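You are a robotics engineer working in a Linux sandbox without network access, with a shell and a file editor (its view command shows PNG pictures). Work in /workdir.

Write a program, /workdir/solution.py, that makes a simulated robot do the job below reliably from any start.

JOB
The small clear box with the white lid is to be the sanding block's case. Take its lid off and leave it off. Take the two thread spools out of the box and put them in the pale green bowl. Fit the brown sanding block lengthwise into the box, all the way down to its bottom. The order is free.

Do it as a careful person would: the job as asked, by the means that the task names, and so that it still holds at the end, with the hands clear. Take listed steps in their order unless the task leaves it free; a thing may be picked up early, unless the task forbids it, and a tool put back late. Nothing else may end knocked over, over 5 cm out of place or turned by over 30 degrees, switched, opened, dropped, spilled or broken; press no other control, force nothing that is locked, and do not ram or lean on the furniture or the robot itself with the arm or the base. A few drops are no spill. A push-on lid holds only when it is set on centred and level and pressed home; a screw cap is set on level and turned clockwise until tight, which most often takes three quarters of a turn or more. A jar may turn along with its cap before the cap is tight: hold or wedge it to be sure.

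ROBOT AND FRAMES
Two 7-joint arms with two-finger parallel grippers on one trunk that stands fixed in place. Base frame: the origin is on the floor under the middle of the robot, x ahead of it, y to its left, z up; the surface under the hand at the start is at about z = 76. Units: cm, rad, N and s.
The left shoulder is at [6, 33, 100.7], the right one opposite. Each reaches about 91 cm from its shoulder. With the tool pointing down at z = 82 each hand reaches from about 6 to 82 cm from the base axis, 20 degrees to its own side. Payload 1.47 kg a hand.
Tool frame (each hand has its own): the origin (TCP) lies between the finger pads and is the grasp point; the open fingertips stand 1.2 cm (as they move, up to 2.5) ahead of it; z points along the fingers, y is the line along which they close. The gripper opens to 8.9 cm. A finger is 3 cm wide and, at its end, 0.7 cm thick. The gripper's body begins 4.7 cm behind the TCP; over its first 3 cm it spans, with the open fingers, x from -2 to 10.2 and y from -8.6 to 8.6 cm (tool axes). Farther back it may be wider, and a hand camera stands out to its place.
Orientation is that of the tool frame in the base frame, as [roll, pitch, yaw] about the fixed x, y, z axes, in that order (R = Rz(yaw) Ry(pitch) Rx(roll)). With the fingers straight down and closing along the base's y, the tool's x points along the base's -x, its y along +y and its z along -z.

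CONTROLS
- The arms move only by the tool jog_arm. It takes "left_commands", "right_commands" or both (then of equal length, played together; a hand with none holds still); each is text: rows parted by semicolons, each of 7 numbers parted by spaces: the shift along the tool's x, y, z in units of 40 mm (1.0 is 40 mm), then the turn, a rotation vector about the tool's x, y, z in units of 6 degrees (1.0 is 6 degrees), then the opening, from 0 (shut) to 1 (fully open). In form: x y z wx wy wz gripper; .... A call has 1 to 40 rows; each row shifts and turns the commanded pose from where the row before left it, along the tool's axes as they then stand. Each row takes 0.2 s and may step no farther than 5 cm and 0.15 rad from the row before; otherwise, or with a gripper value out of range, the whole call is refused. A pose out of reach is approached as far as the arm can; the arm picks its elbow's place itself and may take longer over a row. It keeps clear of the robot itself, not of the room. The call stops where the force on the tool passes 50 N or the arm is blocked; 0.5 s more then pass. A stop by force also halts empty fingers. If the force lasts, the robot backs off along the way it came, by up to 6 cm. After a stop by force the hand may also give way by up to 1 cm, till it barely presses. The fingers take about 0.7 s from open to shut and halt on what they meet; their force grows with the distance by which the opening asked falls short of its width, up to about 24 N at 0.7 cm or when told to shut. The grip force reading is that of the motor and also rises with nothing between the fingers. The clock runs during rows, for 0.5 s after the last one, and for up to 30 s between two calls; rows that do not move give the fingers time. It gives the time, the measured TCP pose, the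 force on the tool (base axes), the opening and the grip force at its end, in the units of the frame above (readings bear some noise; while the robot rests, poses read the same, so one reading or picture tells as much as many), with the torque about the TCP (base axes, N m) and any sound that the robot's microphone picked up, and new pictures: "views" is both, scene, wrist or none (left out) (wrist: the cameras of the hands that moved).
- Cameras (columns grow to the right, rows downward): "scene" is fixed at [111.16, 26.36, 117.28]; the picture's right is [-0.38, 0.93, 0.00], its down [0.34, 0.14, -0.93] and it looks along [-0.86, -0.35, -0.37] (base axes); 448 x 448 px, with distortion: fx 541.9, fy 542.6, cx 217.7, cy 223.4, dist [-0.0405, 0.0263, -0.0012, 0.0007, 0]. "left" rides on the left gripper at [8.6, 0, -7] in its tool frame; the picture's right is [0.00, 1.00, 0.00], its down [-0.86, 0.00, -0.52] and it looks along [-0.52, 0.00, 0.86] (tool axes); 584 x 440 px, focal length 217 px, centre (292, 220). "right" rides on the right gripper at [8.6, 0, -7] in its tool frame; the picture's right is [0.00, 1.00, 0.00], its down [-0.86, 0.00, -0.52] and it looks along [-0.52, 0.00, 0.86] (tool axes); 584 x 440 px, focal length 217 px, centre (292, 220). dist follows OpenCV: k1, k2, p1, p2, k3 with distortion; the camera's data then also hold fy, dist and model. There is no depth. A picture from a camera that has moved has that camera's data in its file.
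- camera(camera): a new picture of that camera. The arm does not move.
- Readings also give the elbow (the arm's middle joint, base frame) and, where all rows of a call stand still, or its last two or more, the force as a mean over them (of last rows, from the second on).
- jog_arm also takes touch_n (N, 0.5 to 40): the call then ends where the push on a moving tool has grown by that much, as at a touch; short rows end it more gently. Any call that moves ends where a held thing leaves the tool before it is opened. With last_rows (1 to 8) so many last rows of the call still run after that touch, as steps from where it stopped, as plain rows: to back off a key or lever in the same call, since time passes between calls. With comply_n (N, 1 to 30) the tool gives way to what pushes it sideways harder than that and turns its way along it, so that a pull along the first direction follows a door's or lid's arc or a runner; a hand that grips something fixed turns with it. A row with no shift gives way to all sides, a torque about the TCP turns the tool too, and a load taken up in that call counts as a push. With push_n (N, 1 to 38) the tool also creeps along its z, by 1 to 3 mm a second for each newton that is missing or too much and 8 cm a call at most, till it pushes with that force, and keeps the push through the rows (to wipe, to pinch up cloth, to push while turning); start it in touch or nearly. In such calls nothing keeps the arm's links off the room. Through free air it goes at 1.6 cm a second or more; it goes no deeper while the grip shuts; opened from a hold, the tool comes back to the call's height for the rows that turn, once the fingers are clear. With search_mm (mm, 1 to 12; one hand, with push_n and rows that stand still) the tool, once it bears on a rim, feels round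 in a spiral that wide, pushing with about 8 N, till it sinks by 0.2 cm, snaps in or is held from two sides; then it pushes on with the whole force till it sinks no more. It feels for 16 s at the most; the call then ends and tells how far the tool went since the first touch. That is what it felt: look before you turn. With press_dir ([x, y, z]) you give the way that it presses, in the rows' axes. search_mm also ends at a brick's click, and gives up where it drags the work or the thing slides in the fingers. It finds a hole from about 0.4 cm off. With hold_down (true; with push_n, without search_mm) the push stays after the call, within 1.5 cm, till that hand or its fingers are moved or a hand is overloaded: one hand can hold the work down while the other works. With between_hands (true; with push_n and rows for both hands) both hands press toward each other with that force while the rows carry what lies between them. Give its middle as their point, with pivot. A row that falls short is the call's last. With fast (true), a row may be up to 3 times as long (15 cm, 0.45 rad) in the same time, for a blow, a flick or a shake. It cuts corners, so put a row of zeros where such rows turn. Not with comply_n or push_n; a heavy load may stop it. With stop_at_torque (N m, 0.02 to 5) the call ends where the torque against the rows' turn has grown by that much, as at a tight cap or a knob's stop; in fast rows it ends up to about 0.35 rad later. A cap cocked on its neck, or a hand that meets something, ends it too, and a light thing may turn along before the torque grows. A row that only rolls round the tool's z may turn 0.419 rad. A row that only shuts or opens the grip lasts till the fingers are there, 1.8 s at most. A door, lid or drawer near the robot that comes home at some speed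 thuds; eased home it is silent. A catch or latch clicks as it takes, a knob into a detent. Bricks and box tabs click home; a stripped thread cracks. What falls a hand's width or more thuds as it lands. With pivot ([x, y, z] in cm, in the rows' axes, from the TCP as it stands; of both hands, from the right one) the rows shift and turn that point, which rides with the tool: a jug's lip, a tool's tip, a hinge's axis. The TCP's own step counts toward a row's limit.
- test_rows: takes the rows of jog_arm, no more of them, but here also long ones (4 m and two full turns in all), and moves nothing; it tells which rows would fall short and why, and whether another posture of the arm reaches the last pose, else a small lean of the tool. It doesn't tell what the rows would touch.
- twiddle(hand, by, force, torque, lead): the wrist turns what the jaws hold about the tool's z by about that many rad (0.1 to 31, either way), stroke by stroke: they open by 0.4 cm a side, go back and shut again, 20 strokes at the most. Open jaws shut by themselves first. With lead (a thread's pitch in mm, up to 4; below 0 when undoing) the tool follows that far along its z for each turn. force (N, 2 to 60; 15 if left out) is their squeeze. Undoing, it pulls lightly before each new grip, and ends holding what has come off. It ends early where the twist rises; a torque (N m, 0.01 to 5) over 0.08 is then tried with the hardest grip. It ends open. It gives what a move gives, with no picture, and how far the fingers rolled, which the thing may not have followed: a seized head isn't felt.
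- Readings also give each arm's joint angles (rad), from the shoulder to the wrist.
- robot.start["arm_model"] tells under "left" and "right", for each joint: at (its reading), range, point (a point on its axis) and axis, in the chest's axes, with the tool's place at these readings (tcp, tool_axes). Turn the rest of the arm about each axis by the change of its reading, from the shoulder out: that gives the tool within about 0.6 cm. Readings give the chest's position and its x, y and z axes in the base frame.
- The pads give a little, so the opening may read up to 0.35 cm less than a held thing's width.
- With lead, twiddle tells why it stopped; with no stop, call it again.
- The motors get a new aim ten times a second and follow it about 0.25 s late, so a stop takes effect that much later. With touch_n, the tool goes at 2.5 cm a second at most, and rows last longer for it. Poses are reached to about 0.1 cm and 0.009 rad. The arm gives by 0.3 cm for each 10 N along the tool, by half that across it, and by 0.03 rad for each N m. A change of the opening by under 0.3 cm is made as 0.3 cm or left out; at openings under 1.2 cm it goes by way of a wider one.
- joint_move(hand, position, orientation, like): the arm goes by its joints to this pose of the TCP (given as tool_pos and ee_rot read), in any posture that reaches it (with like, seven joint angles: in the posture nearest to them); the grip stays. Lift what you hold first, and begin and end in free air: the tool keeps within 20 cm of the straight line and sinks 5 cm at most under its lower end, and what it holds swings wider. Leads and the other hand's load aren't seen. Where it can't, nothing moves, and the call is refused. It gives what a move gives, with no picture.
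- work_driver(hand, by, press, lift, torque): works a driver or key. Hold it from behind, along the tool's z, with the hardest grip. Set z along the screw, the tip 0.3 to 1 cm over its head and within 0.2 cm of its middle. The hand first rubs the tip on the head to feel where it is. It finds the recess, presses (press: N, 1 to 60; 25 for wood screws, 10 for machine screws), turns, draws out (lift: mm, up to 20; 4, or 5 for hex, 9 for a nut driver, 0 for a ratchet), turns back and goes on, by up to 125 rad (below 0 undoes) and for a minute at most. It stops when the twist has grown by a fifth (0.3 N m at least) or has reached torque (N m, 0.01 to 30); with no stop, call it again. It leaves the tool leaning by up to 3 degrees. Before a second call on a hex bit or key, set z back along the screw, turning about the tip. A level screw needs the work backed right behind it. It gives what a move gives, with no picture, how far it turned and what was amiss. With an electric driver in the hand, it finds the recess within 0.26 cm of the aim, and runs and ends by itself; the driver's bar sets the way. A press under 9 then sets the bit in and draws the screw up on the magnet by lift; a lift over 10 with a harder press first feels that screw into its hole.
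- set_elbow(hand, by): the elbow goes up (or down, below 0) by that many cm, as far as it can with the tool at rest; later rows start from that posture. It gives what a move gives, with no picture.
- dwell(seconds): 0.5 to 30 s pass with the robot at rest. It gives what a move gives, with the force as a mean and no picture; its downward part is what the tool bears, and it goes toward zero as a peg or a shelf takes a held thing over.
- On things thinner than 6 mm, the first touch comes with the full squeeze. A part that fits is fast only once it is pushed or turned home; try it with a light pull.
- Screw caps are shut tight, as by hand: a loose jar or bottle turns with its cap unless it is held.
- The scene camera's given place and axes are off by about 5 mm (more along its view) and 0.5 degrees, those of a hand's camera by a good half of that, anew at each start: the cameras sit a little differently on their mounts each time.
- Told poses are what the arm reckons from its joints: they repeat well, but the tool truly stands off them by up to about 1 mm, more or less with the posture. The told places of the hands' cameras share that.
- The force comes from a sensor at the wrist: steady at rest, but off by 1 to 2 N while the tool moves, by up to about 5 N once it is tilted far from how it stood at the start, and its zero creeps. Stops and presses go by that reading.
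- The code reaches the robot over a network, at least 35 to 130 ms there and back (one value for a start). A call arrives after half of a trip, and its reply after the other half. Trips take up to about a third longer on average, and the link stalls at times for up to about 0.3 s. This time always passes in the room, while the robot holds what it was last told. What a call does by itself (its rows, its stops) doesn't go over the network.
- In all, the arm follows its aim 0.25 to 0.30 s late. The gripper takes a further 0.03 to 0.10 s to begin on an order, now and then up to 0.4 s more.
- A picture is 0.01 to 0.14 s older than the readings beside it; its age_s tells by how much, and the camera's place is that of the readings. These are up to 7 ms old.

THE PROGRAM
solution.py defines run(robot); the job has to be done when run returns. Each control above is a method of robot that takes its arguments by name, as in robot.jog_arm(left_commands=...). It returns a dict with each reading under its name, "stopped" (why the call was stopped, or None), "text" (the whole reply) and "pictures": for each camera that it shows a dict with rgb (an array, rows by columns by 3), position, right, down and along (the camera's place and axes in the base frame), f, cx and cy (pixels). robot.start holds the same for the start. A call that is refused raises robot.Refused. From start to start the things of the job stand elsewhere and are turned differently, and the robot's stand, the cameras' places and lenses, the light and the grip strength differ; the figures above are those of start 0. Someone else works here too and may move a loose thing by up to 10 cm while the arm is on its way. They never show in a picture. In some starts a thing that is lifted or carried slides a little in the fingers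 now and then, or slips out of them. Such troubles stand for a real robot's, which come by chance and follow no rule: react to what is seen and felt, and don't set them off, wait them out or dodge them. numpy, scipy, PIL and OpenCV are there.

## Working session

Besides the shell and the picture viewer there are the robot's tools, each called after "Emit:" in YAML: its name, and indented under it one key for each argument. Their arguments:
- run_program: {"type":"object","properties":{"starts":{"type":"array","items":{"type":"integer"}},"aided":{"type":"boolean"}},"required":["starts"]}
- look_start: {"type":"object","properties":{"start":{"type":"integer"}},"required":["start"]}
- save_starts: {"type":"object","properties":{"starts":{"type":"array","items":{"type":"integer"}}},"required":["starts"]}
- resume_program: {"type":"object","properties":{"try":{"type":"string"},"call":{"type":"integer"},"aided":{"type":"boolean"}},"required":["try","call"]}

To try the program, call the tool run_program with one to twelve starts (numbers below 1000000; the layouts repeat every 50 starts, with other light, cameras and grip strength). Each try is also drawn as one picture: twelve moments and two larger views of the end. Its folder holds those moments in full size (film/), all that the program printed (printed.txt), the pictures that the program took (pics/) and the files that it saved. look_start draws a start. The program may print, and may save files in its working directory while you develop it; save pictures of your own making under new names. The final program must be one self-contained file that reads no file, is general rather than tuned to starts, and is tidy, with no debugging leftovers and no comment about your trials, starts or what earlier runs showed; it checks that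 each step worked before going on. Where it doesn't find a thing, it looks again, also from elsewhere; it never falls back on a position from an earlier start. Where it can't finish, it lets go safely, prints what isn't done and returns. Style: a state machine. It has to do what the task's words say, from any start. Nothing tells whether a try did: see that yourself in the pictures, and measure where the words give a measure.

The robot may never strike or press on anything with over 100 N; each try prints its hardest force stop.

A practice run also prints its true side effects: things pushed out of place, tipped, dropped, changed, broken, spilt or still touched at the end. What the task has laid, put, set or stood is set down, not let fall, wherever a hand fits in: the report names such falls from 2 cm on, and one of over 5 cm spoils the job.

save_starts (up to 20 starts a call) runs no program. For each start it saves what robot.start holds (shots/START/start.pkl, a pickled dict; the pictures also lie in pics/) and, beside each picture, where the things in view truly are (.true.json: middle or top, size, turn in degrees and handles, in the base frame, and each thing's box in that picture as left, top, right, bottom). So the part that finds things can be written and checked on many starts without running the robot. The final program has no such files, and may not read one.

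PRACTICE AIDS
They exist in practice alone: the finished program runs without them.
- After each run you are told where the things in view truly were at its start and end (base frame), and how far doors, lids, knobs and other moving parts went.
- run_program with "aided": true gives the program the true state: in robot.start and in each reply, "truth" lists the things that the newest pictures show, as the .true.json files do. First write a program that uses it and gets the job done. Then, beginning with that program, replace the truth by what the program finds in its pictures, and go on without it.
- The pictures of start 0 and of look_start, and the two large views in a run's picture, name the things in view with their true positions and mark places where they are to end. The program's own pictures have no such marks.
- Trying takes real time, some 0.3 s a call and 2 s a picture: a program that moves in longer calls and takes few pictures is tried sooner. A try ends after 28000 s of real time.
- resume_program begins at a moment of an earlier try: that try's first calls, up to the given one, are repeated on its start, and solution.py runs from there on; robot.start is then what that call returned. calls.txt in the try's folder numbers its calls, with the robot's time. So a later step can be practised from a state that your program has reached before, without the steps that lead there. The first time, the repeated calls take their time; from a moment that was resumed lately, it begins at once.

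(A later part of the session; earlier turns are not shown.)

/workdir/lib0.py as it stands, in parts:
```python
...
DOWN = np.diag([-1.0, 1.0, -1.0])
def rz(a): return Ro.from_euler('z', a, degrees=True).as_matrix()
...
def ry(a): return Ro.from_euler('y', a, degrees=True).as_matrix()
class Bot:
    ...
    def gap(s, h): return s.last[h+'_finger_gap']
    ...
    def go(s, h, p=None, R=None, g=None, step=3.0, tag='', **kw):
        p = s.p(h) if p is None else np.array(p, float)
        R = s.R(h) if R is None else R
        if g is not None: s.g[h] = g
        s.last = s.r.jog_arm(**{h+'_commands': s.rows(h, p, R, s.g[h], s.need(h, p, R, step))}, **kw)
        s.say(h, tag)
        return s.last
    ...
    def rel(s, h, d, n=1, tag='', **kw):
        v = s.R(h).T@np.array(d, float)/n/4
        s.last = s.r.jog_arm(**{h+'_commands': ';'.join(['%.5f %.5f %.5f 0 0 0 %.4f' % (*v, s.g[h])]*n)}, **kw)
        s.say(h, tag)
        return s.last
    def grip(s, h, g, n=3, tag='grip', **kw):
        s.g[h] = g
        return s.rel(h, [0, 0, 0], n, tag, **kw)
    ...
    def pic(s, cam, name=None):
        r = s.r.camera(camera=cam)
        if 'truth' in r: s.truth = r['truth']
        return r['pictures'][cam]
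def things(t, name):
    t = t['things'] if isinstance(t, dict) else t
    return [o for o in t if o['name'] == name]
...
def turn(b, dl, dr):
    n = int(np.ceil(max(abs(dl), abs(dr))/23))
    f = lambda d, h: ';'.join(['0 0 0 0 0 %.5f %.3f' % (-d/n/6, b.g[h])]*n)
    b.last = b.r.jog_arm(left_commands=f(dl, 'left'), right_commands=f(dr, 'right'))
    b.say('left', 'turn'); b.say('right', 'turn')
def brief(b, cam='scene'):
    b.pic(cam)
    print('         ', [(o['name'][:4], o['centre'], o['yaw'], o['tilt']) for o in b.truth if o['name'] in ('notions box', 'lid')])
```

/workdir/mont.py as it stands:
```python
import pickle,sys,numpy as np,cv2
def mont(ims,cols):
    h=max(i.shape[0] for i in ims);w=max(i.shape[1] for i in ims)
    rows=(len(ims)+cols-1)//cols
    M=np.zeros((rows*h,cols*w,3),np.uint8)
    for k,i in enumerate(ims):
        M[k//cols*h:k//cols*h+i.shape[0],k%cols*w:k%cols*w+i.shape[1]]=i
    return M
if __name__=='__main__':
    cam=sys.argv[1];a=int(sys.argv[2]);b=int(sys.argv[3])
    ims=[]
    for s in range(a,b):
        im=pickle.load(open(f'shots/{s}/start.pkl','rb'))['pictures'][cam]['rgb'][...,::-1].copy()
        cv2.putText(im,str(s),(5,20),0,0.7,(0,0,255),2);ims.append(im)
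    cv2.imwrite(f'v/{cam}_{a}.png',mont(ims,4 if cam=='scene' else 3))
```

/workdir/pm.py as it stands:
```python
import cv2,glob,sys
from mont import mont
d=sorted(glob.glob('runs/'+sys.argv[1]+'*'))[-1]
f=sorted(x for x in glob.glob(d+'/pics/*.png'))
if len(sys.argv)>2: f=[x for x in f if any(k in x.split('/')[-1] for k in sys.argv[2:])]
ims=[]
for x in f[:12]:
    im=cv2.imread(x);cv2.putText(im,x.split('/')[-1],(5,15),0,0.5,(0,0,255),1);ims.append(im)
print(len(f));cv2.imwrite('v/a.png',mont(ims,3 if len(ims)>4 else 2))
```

View /workdir/v/a.png

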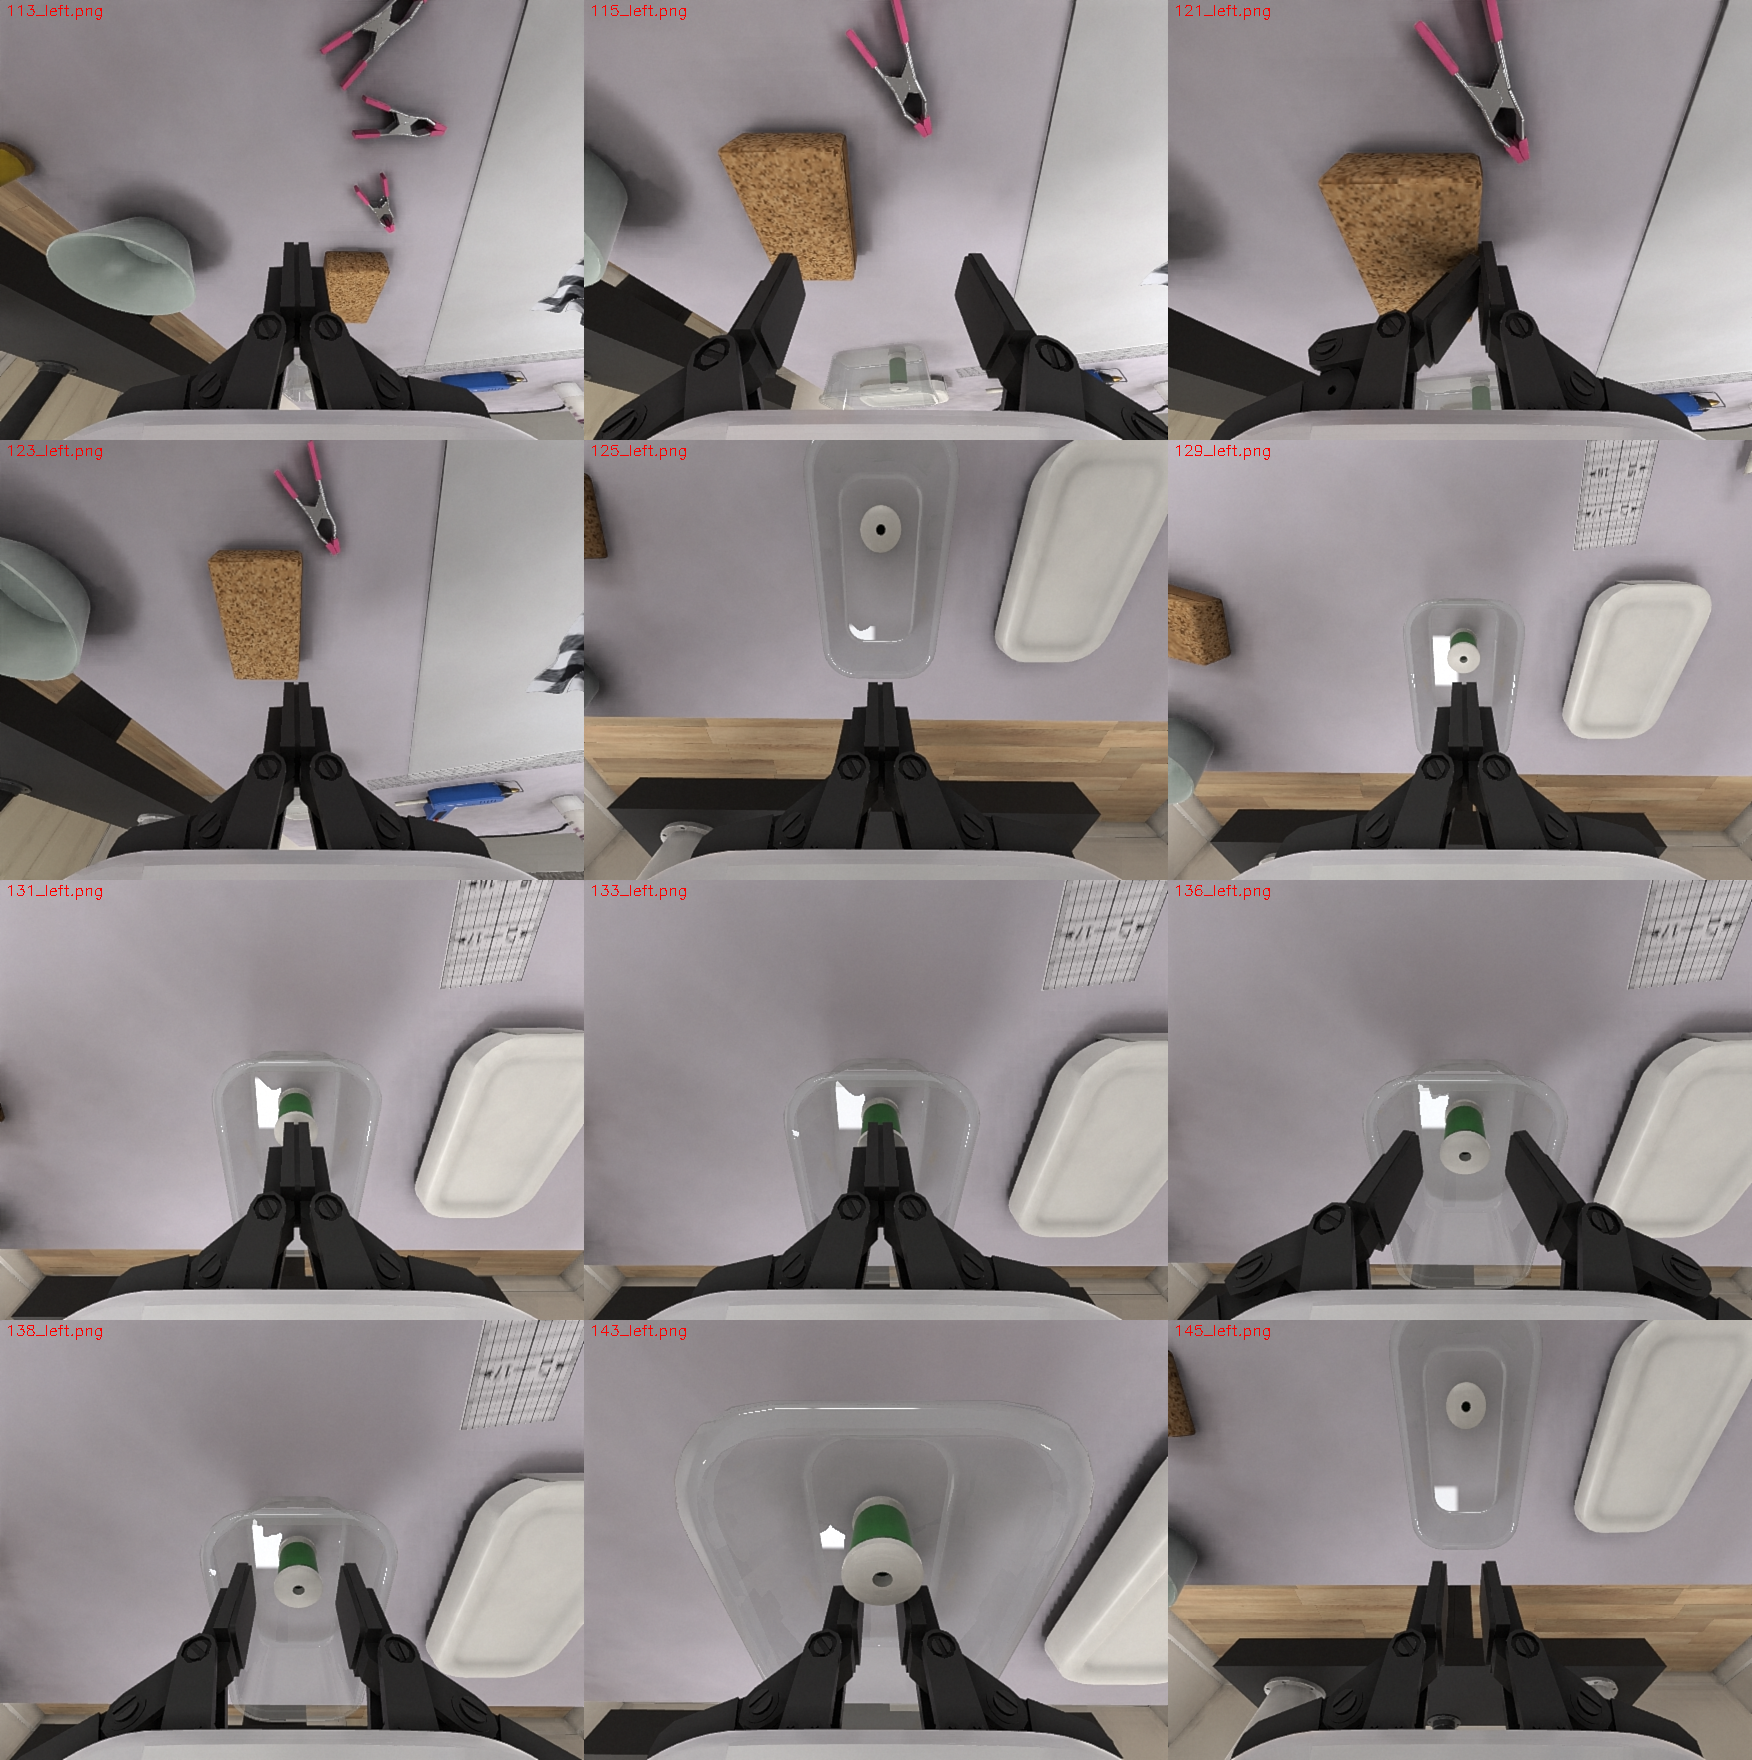

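```bash
cd /workdir; cat > e7.py <<'E'
def sh(b):
    b.pic('left')
    print('         ', [(o['name'][:4], o['centre'], o['yaw'], o['tilt'], o['foot_top_z']) for o in b.truth if o['name'] in ('notions box', 'sanding block')])
def run(robot):
    b = Bot(robot); h = 'right'; l = 'left'
    b.g = {h: 0, l: 0}
    x, y = 58.05, -5.0
    FL = rz(180)@DOWN
    b.go(h, [x-2.5, y-24, 90], FL, step=2)
    b.go(h, [x-2.5, y-24, 82], FL, step=2)
    b.go(h, [x-2.5, y-24, 79], FL, step=.15, touch_n=3, tag='down')
    b.grip(h, 0.33); brief(b)
    b.go(h, [x-2.5, y-24, 92], FL, step=2)
    b.go(h, [40, -40, 100], FL)
    b.grip(l, 1)
    b.rel(l, [-8, 0, 0], 6)
    b.go(l, [45, y, 92], FL, 0.46)
    for k, dx in enumerate((-3, 3)):
        b.go(l, [x+dx, y, 87], FL, 0.46)
        b.go(l, [x+dx, y, 81], FL, step=.5, touch_n=4, tag='down')
        b.grip(l, 0)
        b.go(l, [x+dx, y, 88.5], FL, step=1.5)
        bx = 46.8+(-1.55, 1.55)[k]
        b.go(l, [bx, 32.1, 88.5], FL)
        if b.gap(l) < 1: continue
        b.go(l, [bx, 32.1, 83], FL, step=1)
        b.go(l, [bx, 32.1, 80], FL, step=.15, touch_n=2.5, tag='set')
        b.grip(l, .42)
        b.go(l, [bx, 32.1, 88.5], FL, step=1); b.pic(l)
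    b.go(l, [66, 23, 88.5], FL)
    b.pic(l)
    for i in range(3):
        o = things(b.truth, 'sanding block')[0]
        yaw = o['yaw']+180
        a = rz(yaw)[:, 0]
        c = np.array([*o['centre'][:2], 0])+a*3.9
        R = rz(yaw)@ry(8)@FL
        tip = c+[0, 0, 78.0]
        p = tip-2.06*R[:, 2]
        b.go(l, p+[0, 0, 2], R, 0.9); sh(b)
    b.go(l, p, R, step=.5, touch_n=4);b.go(l, p, R)
    b.grip(l, 0); sh(b)
    b.go(l, p+[0, 0, 9], R, step=1.5); sh(b)
    R = ry(-5)@FL
    b.go(l, [x-6, y, 91], R); sh(b)
    bx = things(b.truth, 'notions box')[0]['centre']
    b.go(l, [bx[0]+3.5, bx[1], 90], R); b.go(l, [bx[0]+3.5, bx[1], 90], R); sh(b)
    b.go(l, [bx[0]+3.5, bx[1], 85], R, step=.5, touch_n=3); sh(b)
    b.go(l, [bx[0]+3.5, bx[1], 80], R, step=.15, touch_n=3); sh(b)
    b.grip(l, 6.4/8.88); sh(b)
    b.grip(l, 0.5); sh(b)
    b.go(l, [bx[0]+3.5, bx[1], 86], R, step=1)
    b.go(l, [bx[0], bx[1], 85], FL, 0.2, step=1, touch_n=4)
    b.go(l, [bx[0], bx[1], 80], FL, step=.15, touch_n=6, tag='press'); sh(b)
    b.go(l, [bx[0]-5, bx[1], 92], FL, step=1); sh(b)
E
cat lib0.py e7.py > solution.py
```

```text
(no output)
```

Emit:
resume_program:
  try: "006_start17"
  call: 46
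  aided: true

```text
start 17: the program ran to its end; ended at 132 s after 63 calls; force stops 0; side effects: scrap tub was pushed out of place; sander is still touched; scrap tub is still touched; picture: runs/010_start17/film.png
truly, at the start (base frame, cm): notions box middle [58.0, -5.0, 79.0], turned 0.0 degrees; thread spool middle [55.0, -5.0, 78.5], turned -90.0 degrees; bead bowl middle [46.8, 32.1, 78.6], turned -104.0 degrees; thread spool middle [61.0, -5.0, 78.5], turned -90.0 degrees; sanding block middle [65.5, 19.8, 77.5], turned -107.0 degrees; lid middle [58.0, -5.0, 81.9], turned 0.0 degrees; spring clamp middle [69.3, 30.5, 76.5], turned -75.0 degrees; fifth clamp jaw middle [70.5, 31.1, 76.5], turned to -0.0 degrees (shut 0.0, open 34.0); spring clamp middle [71.3, 37.0, 76.5], turned -24.0 degrees; fourth clamp jaw middle [71.5, 38.3, 76.5], turned to -0.0 degrees (shut 0.0, open 34.0); spring clamp middle [70.6, 42.3, 76.5], turned 22.0 degrees; third clamp jaw middle [69.8, 43.4, 76.5], turned to -0.0 degrees (shut 0.0, open 34.0); spring clamp middle [71.2, 47.9, 76.5], turned -12.0 degrees; second clamp jaw middle [71.2, 49.3, 76.5], turned to -0.0 degrees (shut 0.0, open 34.0); glue stick middle [77.3, -24.9, 77.4], slid to 0.0 (shut 0.0, open 6.0); spring clamp middle [71.0, 52.8, 76.5], turned 10.0 degrees
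truly, at the end (base frame, cm): notions box middle [49.5, -5.0, 87.7], turned 1.0 degrees; thread spool middle [45.3, 32.1, 78.5], turned -91.0 degrees; bead bowl middle [46.8, 32.1, 78.6], turned -104.0 degrees; thread spool middle [48.4, 32.1, 78.5], turned -98.0 degrees; sanding block middle [49.2, -5.0, 89.0], turned -179.0 degrees; lid middle [58.1, -24.4, 77.8], turned 0.0 degrees; spring clamp middle [69.3, 30.5, 76.5], turned -75.0 degrees; fifth clamp jaw middle [70.5, 31.1, 76.5], turned to -0.0 degrees (shut 0.0, open 34.0); clear ruler middle [92.3, -14.7, 76.3], turned -85.0 degrees
truly, parts that move: fifth clamp jaw turns from 0 (shut) to 34 (open) degrees: -0 at the start, -0 to -0 on the way, -0 at the end; fourth clamp jaw turns from 0 (shut) to 34 (open) degrees: -0 at the start, -0 to -0 on the way, -0 at the end; third clamp jaw turns from 0 (shut) to 34 (open) degrees: -0 at the start, -0 to -0 on the way, -0 at the end; second clamp jaw turns from 0 (shut) to 34 (open) degrees: -0 at the start, -0 to -0 on the way, -0 at the end; glue stick slides from 0 (shut) to 60 (open) mm: 0 at the start, 0 to 0 on the way, 0 at the end; glue gun switch slides from 0 (shut) to 6 (open) mm: -0 at the start, -0 to -0 on the way, -0 at the end
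79.0], 0.0, 0, [76.0, 82.1]), ('sand', [65.4, 19.8, 77.5], -107.0, 0, [76.0, 79.0])]
 108.3 l            [66.64 23.88 89.02] F [ 0.1 -0.4 -0.5] T [0.08 0.02 0.  ] gap 6.24 23.2 
          [('noti', [58.1, -5.0, 79.0], 0.0, 0, [76.0, 82.1]), ('sand', [65.4, 19.8, 86.5], -106.0, 0, [85.0, 88.1])]
 111.1 l            [52.21 -4.98 90.93] F [ 0.2  1.  -0.4] T [-0.12  0.02 -0.02] gap 6.24 22.6 
          [('noti', [58.1, -5.0, 79.0], 0.0, 0, [76.0, 82.1]), ('sand', [48.6, -5.0, 87.5], -179.0, 13, [84.8, 90.2])]
 112.6 l            [61.61 -5.15 89.99] F [ 0.  -0.2 -0.8] T [ 0.03 -0.03 -0.01] gap 6.24 22.5 
 113.4 l            [61.59 -4.87 89.94] F [ 0.1 -0.1 -0.5] T [ 0.02  0.   -0.01] gap 6.2 23.1 
          [('noti', [58.1, -5.0, 79.0], 0.0, 0, [76.0, 82.1]), ('sand', [58.0, -4.9, 86.5], -179.0, 13, [83.8, 89.2])]
 116.1 l            [61.62 -5.03 85.04] F [ 0.1  0.1 -0.6] T [-0.01  0.    0.  ] gap 6.2 22.9 
          [('noti', [58.1, -5.0, 79.0], 0.0, 0, [76.0, 82.1]), ('sand', [58.0, -5.1, 81.6], -179.0, 13, [78.9, 84.3])]
 119.4 l            [61.61 -5.01 83.48] F [ 0.1  0.2 -1.1] T [-0.04 -0.03  0.01] gap 6.2 22.5 {'stopped': 'stopped in row 13 (left hand): the force on the tool changed by as much as was asked; the '}
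          [('noti', [58.0, -5.0, 79.0], 0.0, 0, [76.0, 82.1]), ('sand', [58.0, -5.1, 80.1], -179.0, 13, [77.3, 82.8])]
 120.7 l grip       [61.59 -5.01 83.56] F [-0.1  0.3 -1.7] T [-0.03 -0.06  0.  ] gap 6.27 0.0 
          [('noti', [58.1, -5.0, 79.1], 0.0, 0, [76.0, 82.2]), ('sand', [58.0, -5.1, 80.2], -179.0, 13, [77.4, 82.9])]
 122.1 l grip       [61.61 -5.02 83.52] F [ 0.   0.5 -1.4] T [-0.03 -0.02 -0.01] gap 6.2 21.9 
          [('noti', [58.1, -5.0, 79.0], 0.0, 0, [76.0, 82.1]), ('sand', [58.0, -5.1, 80.1], -179.0, 13, [77.3, 82.8])]
 123.4 l            [61.6  -5.03 86.01] F [ 0.4  0.2 -1.9] T [-0.01  0.02  0.  ] gap 6.2 21.7 
 125.6 l            [58.07 -4.97 85.02] F [ 0.2  0.3 -0.7] T [-0.02  0.    0.  ] gap 6.2 22.0 
 129.1 l press      [58.17 -4.99 83.44] F [0.2 0.4 0.9] T [-0.07 -0.04  0.01] gap 6.2 21.8 {'stopped': 'stopped in row 15 (left hand): the force on the tool changed by as much as was asked; the '}
          [('noti', [54.6, -5.0, 79.0], 0.0, 0, [76.0, 82.1]), ('sand', [54.3, -5.0, 80.3], -180.0, 8, [78.0, 82.6])]
 131.7 l            [53.07 -4.96 92.07] F [ 0.3  0.5 -1.4] T [-0.07  0.    0.  ] gap 6.2 22.0 
          [('noti', [49.5, -5.0, 87.7], 1.0, 0, [84.6, 90.8]), ('sand', [49.2, -5.0, 89.0], -179.0, 8, [86.7, 91.2])]
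```

```bash
cd /workdir; D=$(ls -d runs/* | tail -1); grep -E 'left the|heard' $D/printed.txt | cut -c1-200;  python3 - <<'E'
import cv2,glob
from mont import mont
f=sorted(glob.glob('runs/010*/pics/*left.png'))
print(len(f))
cv2.imwrite('v/a.png',mont([cv2.imread(f[i]) for i in (-11,-8,-6,-5,-4,-1)],3))
E
```

```text
16
```

View /workdir/v/a.png

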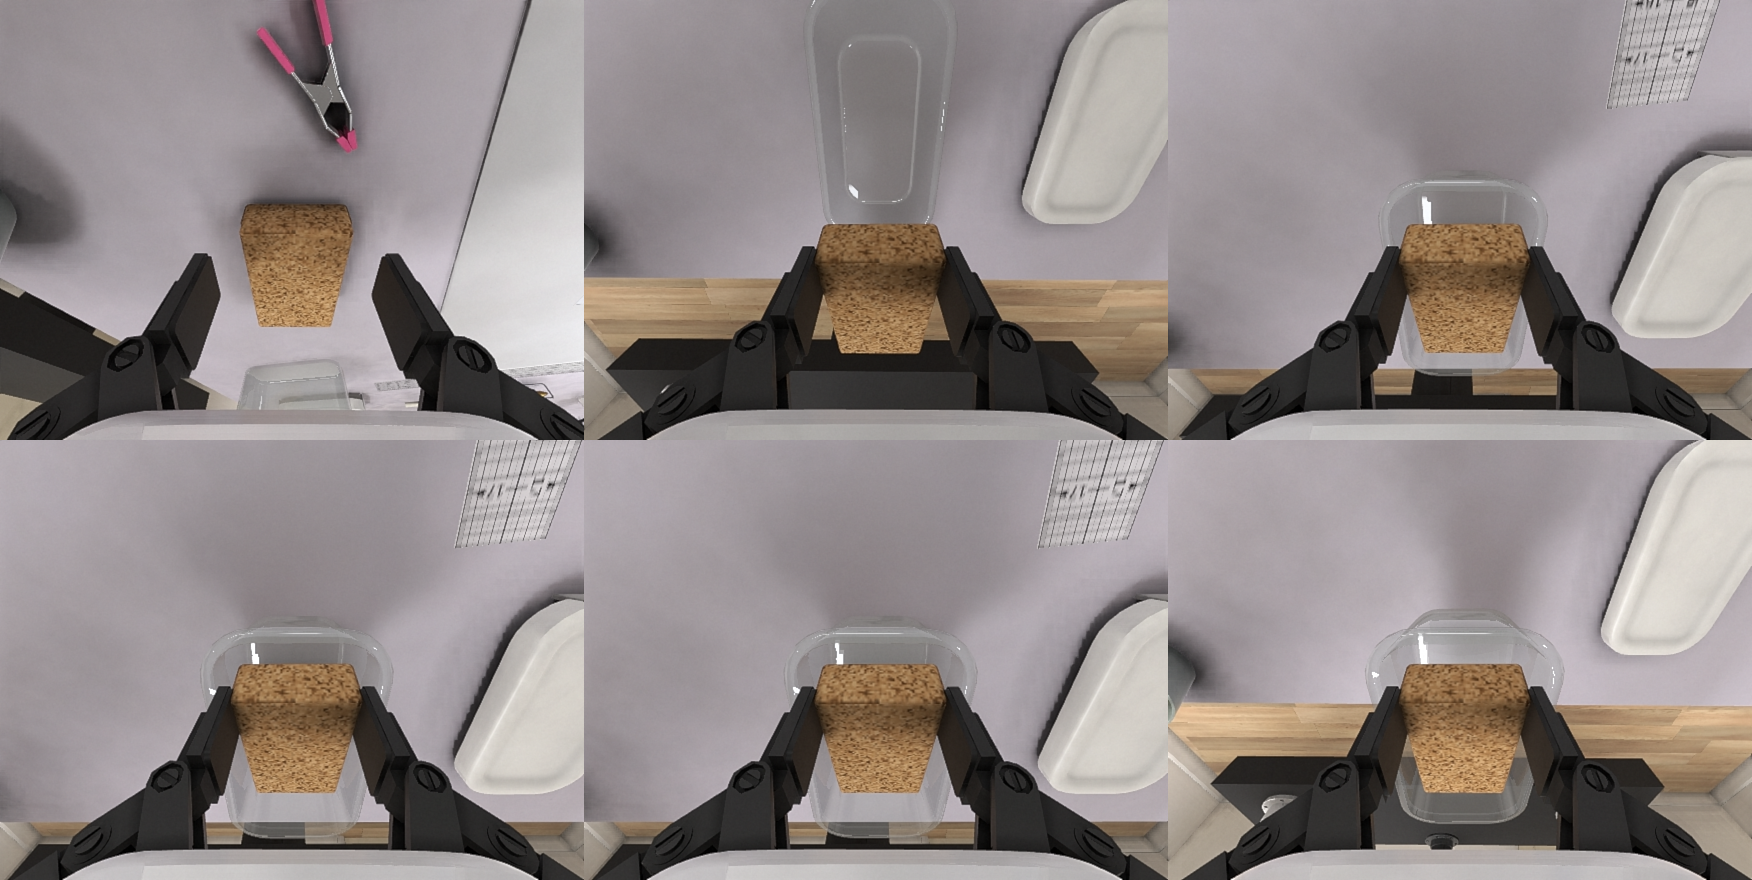

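```bash
cd /workdir; cat > e8.py <<'E'
def sh(b):
    b.pic('left')
    print('         ', [(o['name'][:4], o['centre'], o['yaw'], o['tilt'], o['foot_top_z']) for o in b.truth if o['name'] in ('notions box', 'sanding block')])
def run(robot):
    b = Bot(robot); h = 'right'; l = 'left'
    T = robot.start['truth']
    x, y = things(T, 'lid')[0]['centre'][:2]
    bw = things(T, 'bead bowl')[0]['centre']; bl = things(T, 'sanding block')[0]['centre']
    turn(b, 180, -180)
    FL = rz(180)@DOWN
    b.go(h, [x, y-25, 100], FL, 0.33)
    H = ry(-68)@FL
    b.go(l, [x-15, y, 88], H, 1)
    b.go(l, [x-13, y, 78.6], H, 1, step=1.5)
    b.go(l, [x-5.9, y, 78.6], H, 1, step=0.5, touch_n=4)
    b.grip(l, 0)
    b.go(h, [x-2.5, y-4.2, 92], FL, 0.33)
    b.go(h, [x-2.5, y-4.2, 86], FL)
    b.go(h, [x-2.5, y-4.2, 84], FL, step=0.1, touch_n=3, tag='lid')
    b.grip(h, 0)
    b.rel(h, [0, 0, 1.5], 10, 'lift')
    b.rel(h, [0, 0, 2], 3, 'lift')
    b.go(h, [x-2.5, y-24, 88.4], FL, step=2)
    b.go(h, [x-2.5, y-24, 82], FL, step=2)
    b.go(h, [x-2.5, y-24, 79], FL, step=.15, touch_n=3, tag='down')
    b.grip(h, 0.33); brief(b)
    b.go(h, [x-2.5, y-24, 92], FL, step=2)
    b.go(h, [40, -40, 100], FL)
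    b.grip(l, 1)
    b.rel(l, [-8, 0, 0], 6)
    b.go(l, [45, y, 92], FL, 0.46)
    for k, dx in enumerate((-3, 3)):
        b.go(l, [x+dx, y, 87], FL, 0.46)
        b.go(l, [x+dx, y, 81], FL, step=.5, touch_n=4, tag='down')
        b.grip(l, 0)
        b.go(l, [x+dx, y, 88.5], FL, step=1.5)
        bx = bw[0]+(-1.55, 1.55)[k]
        b.go(l, [bx, bw[1], 88.5], FL)
        if b.gap(l) < 1: continue
        b.go(l, [bx, bw[1], 83], FL, step=1)
        b.go(l, [bx, bw[1], 80], FL, step=.15, touch_n=2.5, tag='set')
        b.grip(l, .42)
        b.go(l, [bx, bw[1], 88.5], FL, step=1)
    b.go(l, [bl[0], bl[1], 88.5], FL)
    b.pic(l)
    for i in range(3):
        o = things(b.truth, 'sanding block')[0]
        yaw = (o['yaw']+90) % 180-90
        a = rz(yaw)[:, 0]
        c = np.array([*o['centre'][:2], 0])+a*4.2
        R = rz(yaw)@ry(16)@FL
        tip = c+[0, 0, 78.2]
        p = tip-2.06*R[:, 2]
        b.go(l, p+[0, 0, 2], R, 0.9); sh(b)
    b.go(l, p, R, step=.5, touch_n=4);b.go(l, p, R)
    b.grip(l, 0); sh(b)
    b.go(l, p+[0, 0, 9], R, step=1.5); sh(b)
    R = ry(-5)@FL
    b.go(l, [x-6, y, 91], R); sh(b)
    bx = things(b.truth, 'notions box')[0]['centre']
    b.go(l, [bx[0]+3.7, bx[1], 90], R); b.go(l, [bx[0]+3.7, bx[1], 90], R); sh(b)
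E
cat lib0.py e8.py > solution.py
```

```text
(no output)
```

Emit:
run_program:
  starts: [5]
  aided: true

```text
start 5: the program ran to its end; ended at 106 s after 59 calls; force stops 0; side effects: sander is still touched; picture: runs/011_start5/film.png
truly, at the start (base frame, cm): notions box middle [58.0, -5.0, 79.0], turned 0.0 degrees; thread spool middle [55.0, -5.0, 78.5], turned -90.0 degrees; bead bowl middle [58.7, 32.6, 78.6], turned -4.0 degrees; thread spool middle [61.0, -5.0, 78.5], turned -90.0 degrees; sanding block middle [55.3, 13.8, 77.5], turned 75.0 degrees; lid middle [58.0, -5.0, 81.9], turned 0.0 degrees; spring clamp middle [69.3, 30.5, 76.5], turned -75.0 degrees; fifth clamp jaw middle [70.5, 31.1, 76.5], turned to -0.0 degrees (shut 0.0, open 34.0); spring clamp middle [71.3, 37.0, 76.5], turned -24.0 degrees; fourth clamp jaw middle [71.5, 38.3, 76.5], turned to -0.0 degrees (shut 0.0, open 34.0)
truly, at the end (base frame, cm): notions box middle [58.0, -5.1, 79.0], turned -1.0 degrees; thread spool middle [57.2, 32.6, 78.5], turned -90.0 degrees; bead bowl middle [58.7, 32.6, 78.6], turned -4.0 degrees; thread spool middle [60.3, 32.6, 78.5], turned -91.0 degrees; sanding block middle [58.2, -5.0, 85.8], turned 0.0 degrees; lid middle [58.2, -24.1, 77.8], turned 0.0 degrees; glue stick middle [77.3, -24.9, 77.4], slid to 0.0 (shut 0.0, open 6.0); clear ruler middle [92.3, -14.7, 76.3], turned -85.0 degrees; spring clamp middle [69.3, 30.5, 76.5], turned -75.0 degrees; fifth clamp jaw middle [70.5, 31.1, 76.5], turned to -0.0 degrees (shut 0.0, open 34.0); craft mat middle [98.3, 15.2, 76.1], turned -90.0 degrees
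truly, parts that move: fifth clamp jaw turns from 0 (shut) to 34 (open) degrees: -0 at the start, -0 to -0 on the way, -0 at the end; fourth clamp jaw turns from 0 (shut) to 34 (open) degrees: -0 at the start, -0 to -0 on the way, -0 at the end; glue stick slides from 0 (shut) to 60 (open) mm: 0 at the start, 0 to 0 on the way, 0 at the end; glue gun trigger turns from 0 (shut) to 17 (open) degrees: -0 at the start, -0 to -0 on the way, -0 at the end; third clamp jaw turns from 0 (shut) to 34 (open) degrees: -0 at the start, -0 to -0 on the way, -0 at the end; second clamp jaw turns from 0 (shut) to 34 (open) degrees: -0 at the start, -0 to -0 on the way, -0 at the end; first clamp jaw turns from 0 (shut) to 34 (open) degrees: -0 at the start, -0 to -0 on the way, -0 at the end
    [61.04 -5.06 88.51] F [ 0.4  0.  -0.3] T [-0.01  0.07  0.  ] gap 2.77 25.6 
  78.9 l            [60.3  32.66 88.51] F [ 0.3  0.2 -0.1] T [-0.03  0.04 -0.01] gap 2.77 26.4 
  80.7 l            [60.3  32.62 82.95] F [0.3 0.3 0.1] T [-0.05  0.04 -0.01] gap 2.77 25.9 
  84.5 l set        [60.32 32.6  80.94] F [ 0.5 -0.1  0.5] T [-0.01  0.06  0.  ] gap 2.77 26.1 {'stopped': 'stopped in row 16 (left hand): the force on the tool changed by as much as was asked; the '}
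  85.9 l grip       [60.32 32.61 80.94] F [0.5 0.  0.3] T [0.   0.07 0.01] gap 3.71 0.0 
  88.1 l            [60.21 32.59 88.41] F [0.2 0.1 0.1] T [-0.01  0.04 -0.01] gap 3.71 0.1 
  90.1 l            [55.32 13.83 88.45] F [0.7 0.2 0.1] T [-0.04  0.1   0.  ] gap 3.71 0.0 
  92.9 l            [56.53 18.34 82.24] F [0.2 0.1 0. ] T [-0.02  0.03 -0.01] gap 7.96 0.0 
          [('noti', [58.0, -5.1, 79.0], -1.0, 0, [76.0, 82.1]), ('sand', [55.3, 13.8, 77.5], 75.0, 0, [76.0, 79.0])]
  93.8 l            [56.54 18.39 82.21] F [-0.2  0.1 -0.3] T [-0.04 -0.03  0.01] gap 7.96 0.1 
          [('noti', [58.0, -5.1, 79.0], -1.0, 0, [76.0, 82.1]), ('sand', [55.3, 13.8, 77.5], 75.0, 0, [76.0, 79.0])]
  94.7 l            [56.54 18.44 82.16] F [-0.1  0.  -0.2] T [-0.01 -0.01  0.01] gap 7.96 0.0 
          [('noti', [58.0, -5.1, 79.0], -1.0, 0, [76.0, 82.1]), ('sand', [55.3, 13.8, 77.5], 75.0, 0, [76.0, 79.0])]
  96.1 l            [56.55 18.42 80.17] F [-0.2 -0.2 -0.5] T [ 0.   -0.04  0.  ] gap 7.96 0.0 
  96.9 l            [56.51 18.39 80.16] F [0.1 0.2 0. ] T [-0.03  0.01  0.  ] gap 7.96 0.0 
  98.5 l grip       [56.52 18.38 80.19] F [-0.1  0.2 -0.2] T [-0.03 -0.02  0.01] gap 6.2 26.0 
          [('noti', [58.0, -5.1, 79.0], -1.0, 0, [76.0, 82.1]), ('sand', [55.3, 13.8, 77.5], 75.0, 0, [76.0, 79.0])]
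 100.4 l            [56.56 18.48 89.13] F [-0.3  0.1 -0.6] T [ 0.   -0.05  0.  ] gap 6.2 26.2 
          [('noti', [58.0, -5.1, 79.0], -1.0, 0, [76.0, 82.1]), ('sand', [55.3, 13.8, 86.5], 75.0, 1, [84.9, 88.0])]
 103.4 l            [51.93 -5.02 90.98] F [ 0.2  0.1 -0.2] T [-0.02  0.01 -0.01] gap 6.2 26.5 
          [('noti', [58.0, -5.1, 79.0], -1.0, 0, [76.0, 82.1]), ('sand', [48.4, -5.0, 86.8], 0.0, 21, [83.4, 90.1])]
 104.8 l            [61.74 -5.18 90.01] F [0.1 0.2 0.1] T [-0.04  0.01 -0.01] gap 6.2 25.9 
 105.7 l            [61.74 -5.03 90.07] F [ 0.1 -0.1 -0.3] T [0.   0.01 0.  ] gap 6.2 25.8 
          [('noti', [58.0, -5.1, 79.0], -1.0, 0, [76.0, 82.1]), ('sand', [58.2, -5.0, 85.8], 0.0, 21, [82.5, 89.2])]
```

```bash
cd /workdir; cat > e9.py <<'E'
def sh(b, pic=False):
    if pic: b.pic('left'); b.pic('scene')
    print('         ', [(o['name'][:4], o['centre'], o['yaw'], o['tilt'], o['foot_top_z']) for o in b.last['truth'] if o['name'] in ('notions box', 'sanding block')])
def run(robot):
    b = Bot(robot); h = 'right'; l = 'left'
    b.g[l] = 0
    FL = rz(180)@DOWN
    R = rz(-.7)@ry(-5)@FL
    x, y = 58, -5.12
    b.go(l, [x+3.7, y, 85], R, step=.5, touch_n=3); sh(b)
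    b.go(l, [x+3.7, y, 82], R, step=.1, touch_n=2); sh(b, 1)
    b.rel(l, [0, 0, .15]); sh(b)
    for i in range(6):
        b.rel(l, [.3, 0, 0], 2); sh(b)
    b.rel(l, [0, 0, -.15]); sh(b, 1)
    b.grip(l, 6.5/8.88); sh(b, 1)
    b.rel(l, [0, 0, 1], 4); sh(b)
    b.rel(l, [0, 0, 2], 4); sh(b)
    bx = things(b.last['truth'], 'notions box')[0]['centre']
    b.go(l, [bx[0]+2.5, bx[1], 87], FL, 0.2, step=1, touch_n=4)
    for i in range(12):
        b.rel(l, [0, 0, -.5], 3, touch_n=8, tag='press'); sh(b)
        if b.last['stopped']: break
    sh(b, 1)
    b.rel(l, [0, 0, 5], 6); sh(b)
    b.go(l, [bx[0]-5, bx[1], 92], FL, step=1); sh(b, 1)
E
cat lib0.py e9.py > solution.py
```

```text
(no output)
```

Emit:
resume_program:
  try: "011_start5"
  call: 59
  aided: true

```text
start 5: the program ran to its end; ended at 144 s after 38 calls; force stops 0; side effects: none; picture: runs/012_start5/film.png
truly, at the start (base frame, cm): notions box middle [58.0, -5.0, 79.0], turned 0.0 degrees; thread spool middle [55.0, -5.0, 78.5], turned -90.0 degrees; bead bowl middle [58.7, 32.6, 78.6], turned -4.0 degrees; thread spool middle [61.0, -5.0, 78.5], turned -90.0 degrees; sanding block middle [55.3, 13.8, 77.5], turned 75.0 degrees; lid middle [58.0, -5.0, 81.9], turned 0.0 degrees; spring clamp middle [69.3, 30.5, 76.5], turned -75.0 degrees; fifth clamp jaw middle [70.5, 31.1, 76.5], turned to -0.0 degrees (shut 0.0, open 34.0); spring clamp middle [71.3, 37.0, 76.5], turned -24.0 degrees; fourth clamp jaw middle [71.5, 38.3, 76.5], turned to -0.0 degrees (shut 0.0, open 34.0)
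truly, at the end (base frame, cm): notions box middle [60.3, -5.1, 79.0], turned 0.0 degrees; thread spool middle [57.2, 32.6, 78.5], turned -90.0 degrees; bead bowl middle [58.7, 32.6, 78.6], turned -4.0 degrees; thread spool middle [60.3, 32.6, 78.5], turned -91.0 degrees; sanding block middle [60.3, -5.1, 78.5], turned 0.0 degrees; lid middle [58.2, -24.1, 77.8], turned 0.0 degrees; spring clamp middle [69.3, 30.5, 76.5], turned -75.0 degrees; clear ruler middle [92.3, -14.7, 76.3], turned -85.0 degrees; fifth clamp jaw middle [70.5, 31.1, 76.5], turned to -0.0 degrees (shut 0.0, open 34.0)
truly, parts that move: fifth clamp jaw turns from 0 (shut) to 34 (open) degrees: -0 at the start, -0 to -0 on the way, -0 at the end; fourth clamp jaw turns from 0 (shut) to 34 (open) degrees: -0 at the start, -0 to -0 on the way, -0 at the end; glue stick slides from 0 (shut) to 60 (open) mm: 0 at the start, 0 to 0 on the way, 0 at the end; glue gun trigger turns from 0 (shut) to 17 (open) degrees: -0 at the start, -0 to -0 on the way, -0 at the end; third clamp jaw turns from 0 (shut) to 34 (open) degrees: -0 at the start, -0 to -0 on the way, -0 at the end; second clamp jaw turns from 0 (shut) to 34 (open) degrees: -0 at the start, -0 to -0 on the way, -0 at the end; first clamp jaw turns from 0 (shut) to 34 (open) degrees: -0 at the start, -0 to -0 on the way, -0 at the end
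0.3, -5.0, 79.0], 0.0, 0, [76.0, 82.1]), ('sand', [60.2, -5.0, 78.7], 0.0, 8, [76.4, 81.0])]
 129.5 l press      [62.75 -4.97 84.86] F [0.3 0.1 0.3] T [-0.02  0.05  0.  ] gap 1.79 0.0 
          [('noti', [60.3, -5.0, 79.0], 0.0, 0, [76.0, 82.1]), ('sand', [60.2, -5.0, 78.7], 0.0, 8, [76.4, 81.0])]
 130.7 l press      [62.78 -5.05 84.4 ] F [ 0.5 -0.1  0.2] T [0.   0.08 0.  ] gap 1.79 0.1 
          [('noti', [60.3, -5.0, 79.0], 0.0, 0, [76.0, 82.1]), ('sand', [60.2, -5.0, 78.7], 0.0, 8, [76.4, 81.0])]
 131.9 l press      [62.78 -5.02 83.87] F [ 0.5 -0.1  0.1] T [0.01 0.08 0.01] gap 1.79 0.0 
          [('noti', [60.3, -5.0, 79.0], 0.0, 0, [76.0, 82.1]), ('sand', [60.2, -5.0, 78.7], 0.0, 8, [76.4, 81.0])]
 133.1 l press      [62.78 -5.02 83.36] F [0.3 0.2 0. ] T [-0.03  0.05  0.01] gap 1.79 0.1 
          [('noti', [60.3, -5.0, 79.0], 0.0, 0, [76.0, 82.1]), ('sand', [60.2, -5.0, 78.7], 0.0, 8, [76.4, 81.0])]
 134.3 l press      [62.84 -5.06 83.27] F [-0.3  0.4  5.1] T [0.03 0.03 0.01] gap 1.79 0.1 
          [('noti', [60.3, -5.0, 79.0], 0.0, 0, [76.0, 82.1]), ('sand', [60.2, -5.0, 78.6], 0.0, 8, [76.4, 80.9])]
 135.6 l press      [62.89 -5.07 83.16] F [-1.6  2.3 10.2] T [ 0.1  -0.02  0.  ] gap 1.79 0.2 
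          [('noti', [60.3, -5.1, 79.0], 0.0, 0, [76.0, 82.1]), ('sand', [60.3, -5.1, 78.6], 0.0, 7, [76.4, 80.8])]
 136.8 l press      [62.93 -5.13 83.06] F [-2.2  2.2 15. ] T [ 0.12 -0.11  0.04] gap 1.79 0.5 
          [('noti', [60.4, -5.1, 79.0], 0.0, 0, [76.0, 82.1]), ('sand', [60.3, -5.1, 78.5], 0.0, 7, [76.4, 80.7])]
 138.0 l press      [62.99 -5.17 82.95] F [-4.8  4.4 20.5] T [ 0.18 -0.12  0.09] gap 1.87 1.8 
          [('noti', [60.4, -5.1, 79.0], 0.0, 0, [76.0, 82.1]), ('sand', [60.4, -5.1, 78.5], 0.0, 6, [76.4, 80.6])]
 139.2 l press      [63.05 -5.19 82.84] F [-3.8  4.  24.9] T [ 0.2  -0.22  0.07] gap 1.87 2.2 
          [('noti', [60.5, -5.2, 79.0], 0.0, 0, [76.0, 82.1]), ('sand', [60.4, -5.2, 78.4], 0.0, 6, [76.4, 80.5])]
          [('noti', [60.5, -5.2, 79.0], 0.0, 0, [76.0, 82.1]), ('sand', [60.4, -5.2, 78.4], 0.0, 6, [76.4, 80.5])]
 141.1 l            [62.89 -5.11 85.9 ] F [ 0.4  0.1 -0.2] T [-0.02  0.05  0.01] gap 1.76 0.0 
          [('noti', [60.3, -5.1, 79.0], 0.0, 0, [76.0, 82.1]), ('sand', [60.3, -5.1, 78.5], 0.0, 6, [76.4, 80.5])]
 143.7 l            [55.3  -4.89 91.89] F [0.5 0.2 0. ] T [-0.04  0.09  0.01] gap 1.76 0.2 
          [('noti', [60.3, -5.1, 79.0], 0.0, 0, [76.0, 82.1]), ('sand', [60.3, -5.1, 78.5], 0.0, 6, [76.4, 80.5])]
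```

```bash
cd /workdir; D=$(ls -d runs/* | tail -1); head -24 $D/printed.txt | cut -c1-150; python3 pm.py 012
```

```text
 108.5 l            [61.7  -5.14 84.93] F [ 0.3  0.1 -0.2] T [-0.03  0.02  0.  ] gap 6.2 26.0 
          [('noti', [58.0, -5.1, 79.0], -1.0, 0, [76.0, 82.1]), ('sand', [58.2, -5.1, 80.7], 0.0, 20, [77.4, 84.1])]
 111.8 l            [61.71 -5.11 83.91] F [0.1 0.2 0.9] T [-0.05  0.15  0.01] gap 6.2 26.0 {'stopped': 'stopped in row 14 (left hand): the force on th
          [('noti', [58.0, -5.1, 79.0], -1.0, 0, [76.0, 82.1]), ('sand', [58.2, -5.1, 79.7], -1.0, 20, [76.4, 83.0])]
 112.7 l            [61.72 -5.11 84.  ] F [ 0.3  0.3 -0.1] T [-0.05  0.04  0.  ] gap 6.2 26.2 
          [('noti', [58.0, -5.1, 79.0], -1.0, 0, [76.0, 82.1]), ('sand', [58.2, -5.1, 79.8], -1.0, 20, [76.4, 83.1])]
 113.7 l            [61.99 -5.12 84.04] F [ 0.1  0.1 -0.3] T [-0.02  0.01  0.01] gap 6.2 26.1 
          [('noti', [58.2, -5.1, 79.0], -1.0, 0, [76.0, 82.1]), ('sand', [58.4, -5.1, 79.8], -1.0, 20, [76.5, 83.1])]
 114.7 l            [62.31 -5.13 84.11] F [ 0.3  0.4 -0.2] T [-0.06  0.04 -0.01] gap 6.2 25.6 
          [('noti', [58.5, -5.1, 79.0], -1.0, 0, [76.0, 82.1]), ('sand', [58.8, -5.1, 79.9], -1.0, 20, [76.6, 83.2])]
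 115.7 l            [62.59 -5.15 84.08] F [ 0.3  0.2 -0.4] T [-0.04  0.03  0.  ] gap 6.2 25.9 
          [('noti', [58.8, -5.1, 79.0], -1.0, 0, [76.0, 82.1]), ('sand', [59.0, -5.1, 79.9], -1.0, 20, [76.5, 83.2])]
 116.7 l            [62.95 -5.15 84.06] F [ 0.3  0.3 -0.6] T [-0.04  0.03 -0.01] gap 6.2 26.2 
          [('noti', [59.1, -5.1, 79.0], -1.0, 0, [76.0, 82.1]), ('sand', [59.4, -5.1, 79.9], -1.0, 20, [76.5, 83.2])]
 117.8 l            [63.2  -5.19 84.07] F [ 0.2  0.  -0.4] T [-0.02  0.03  0.  ] gap 6.2 25.6 
          [('noti', [59.4, -5.1, 79.0], -1.0, 0, [76.0, 82.1]), ('sand', [59.6, -5.2, 79.9], -1.0, 20, [76.5, 83.2])]
 118.8 l            [63.52 -5.17 84.05] F [ 0.3  0.2 -0.3] T [-0.04  0.05 -0.01] gap 6.2 25.6 
          [('noti', [59.7, -5.1, 79.0], -1.0, 0, [76.0, 82.1]), ('sand', [60.0, -5.1, 79.9], -1.0, 20, [76.5, 83.2])]
 119.6 l            [63.52 -5.18 83.95] F [ 0.2  0.1 -0.1] T [-0.04  0.03  0.  ] gap 6.2 26.3 
          [('noti', [59.7, -5.1, 79.0], -1.0, 0, [76.0, 82.1]), ('sand', [60.0, -5.1, 79.7], -1.0, 20, [76.4, 83.1])]
 120.9 l grip       [63.51 -5.18 83.93] F [ 0.2  0.3 -0.2] T [-0.03  0.05  0.  ] gap 6.44 0.1 
          [('noti', [59.7, -5.1, 79.0], -1.0, 0, [76.0, 82.1]), ('sand', [59.7, -5.1, 78.7], -1.0, 8, [76.4, 81.0])]
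 122.4 l            [63.52 -5.15 85.  ] F [ 0.4  0.2 -0.7] T [-0.01  0.03  0.  ] gap 6.44 0.1 
          [('noti', [60.1, -5.1, 79.7], -1.0, 6, [75.9, 83.5]), ('sand', [60.1, -5.1, 79.3], -1.0, 14, [76.6, 82.1])]
11
```

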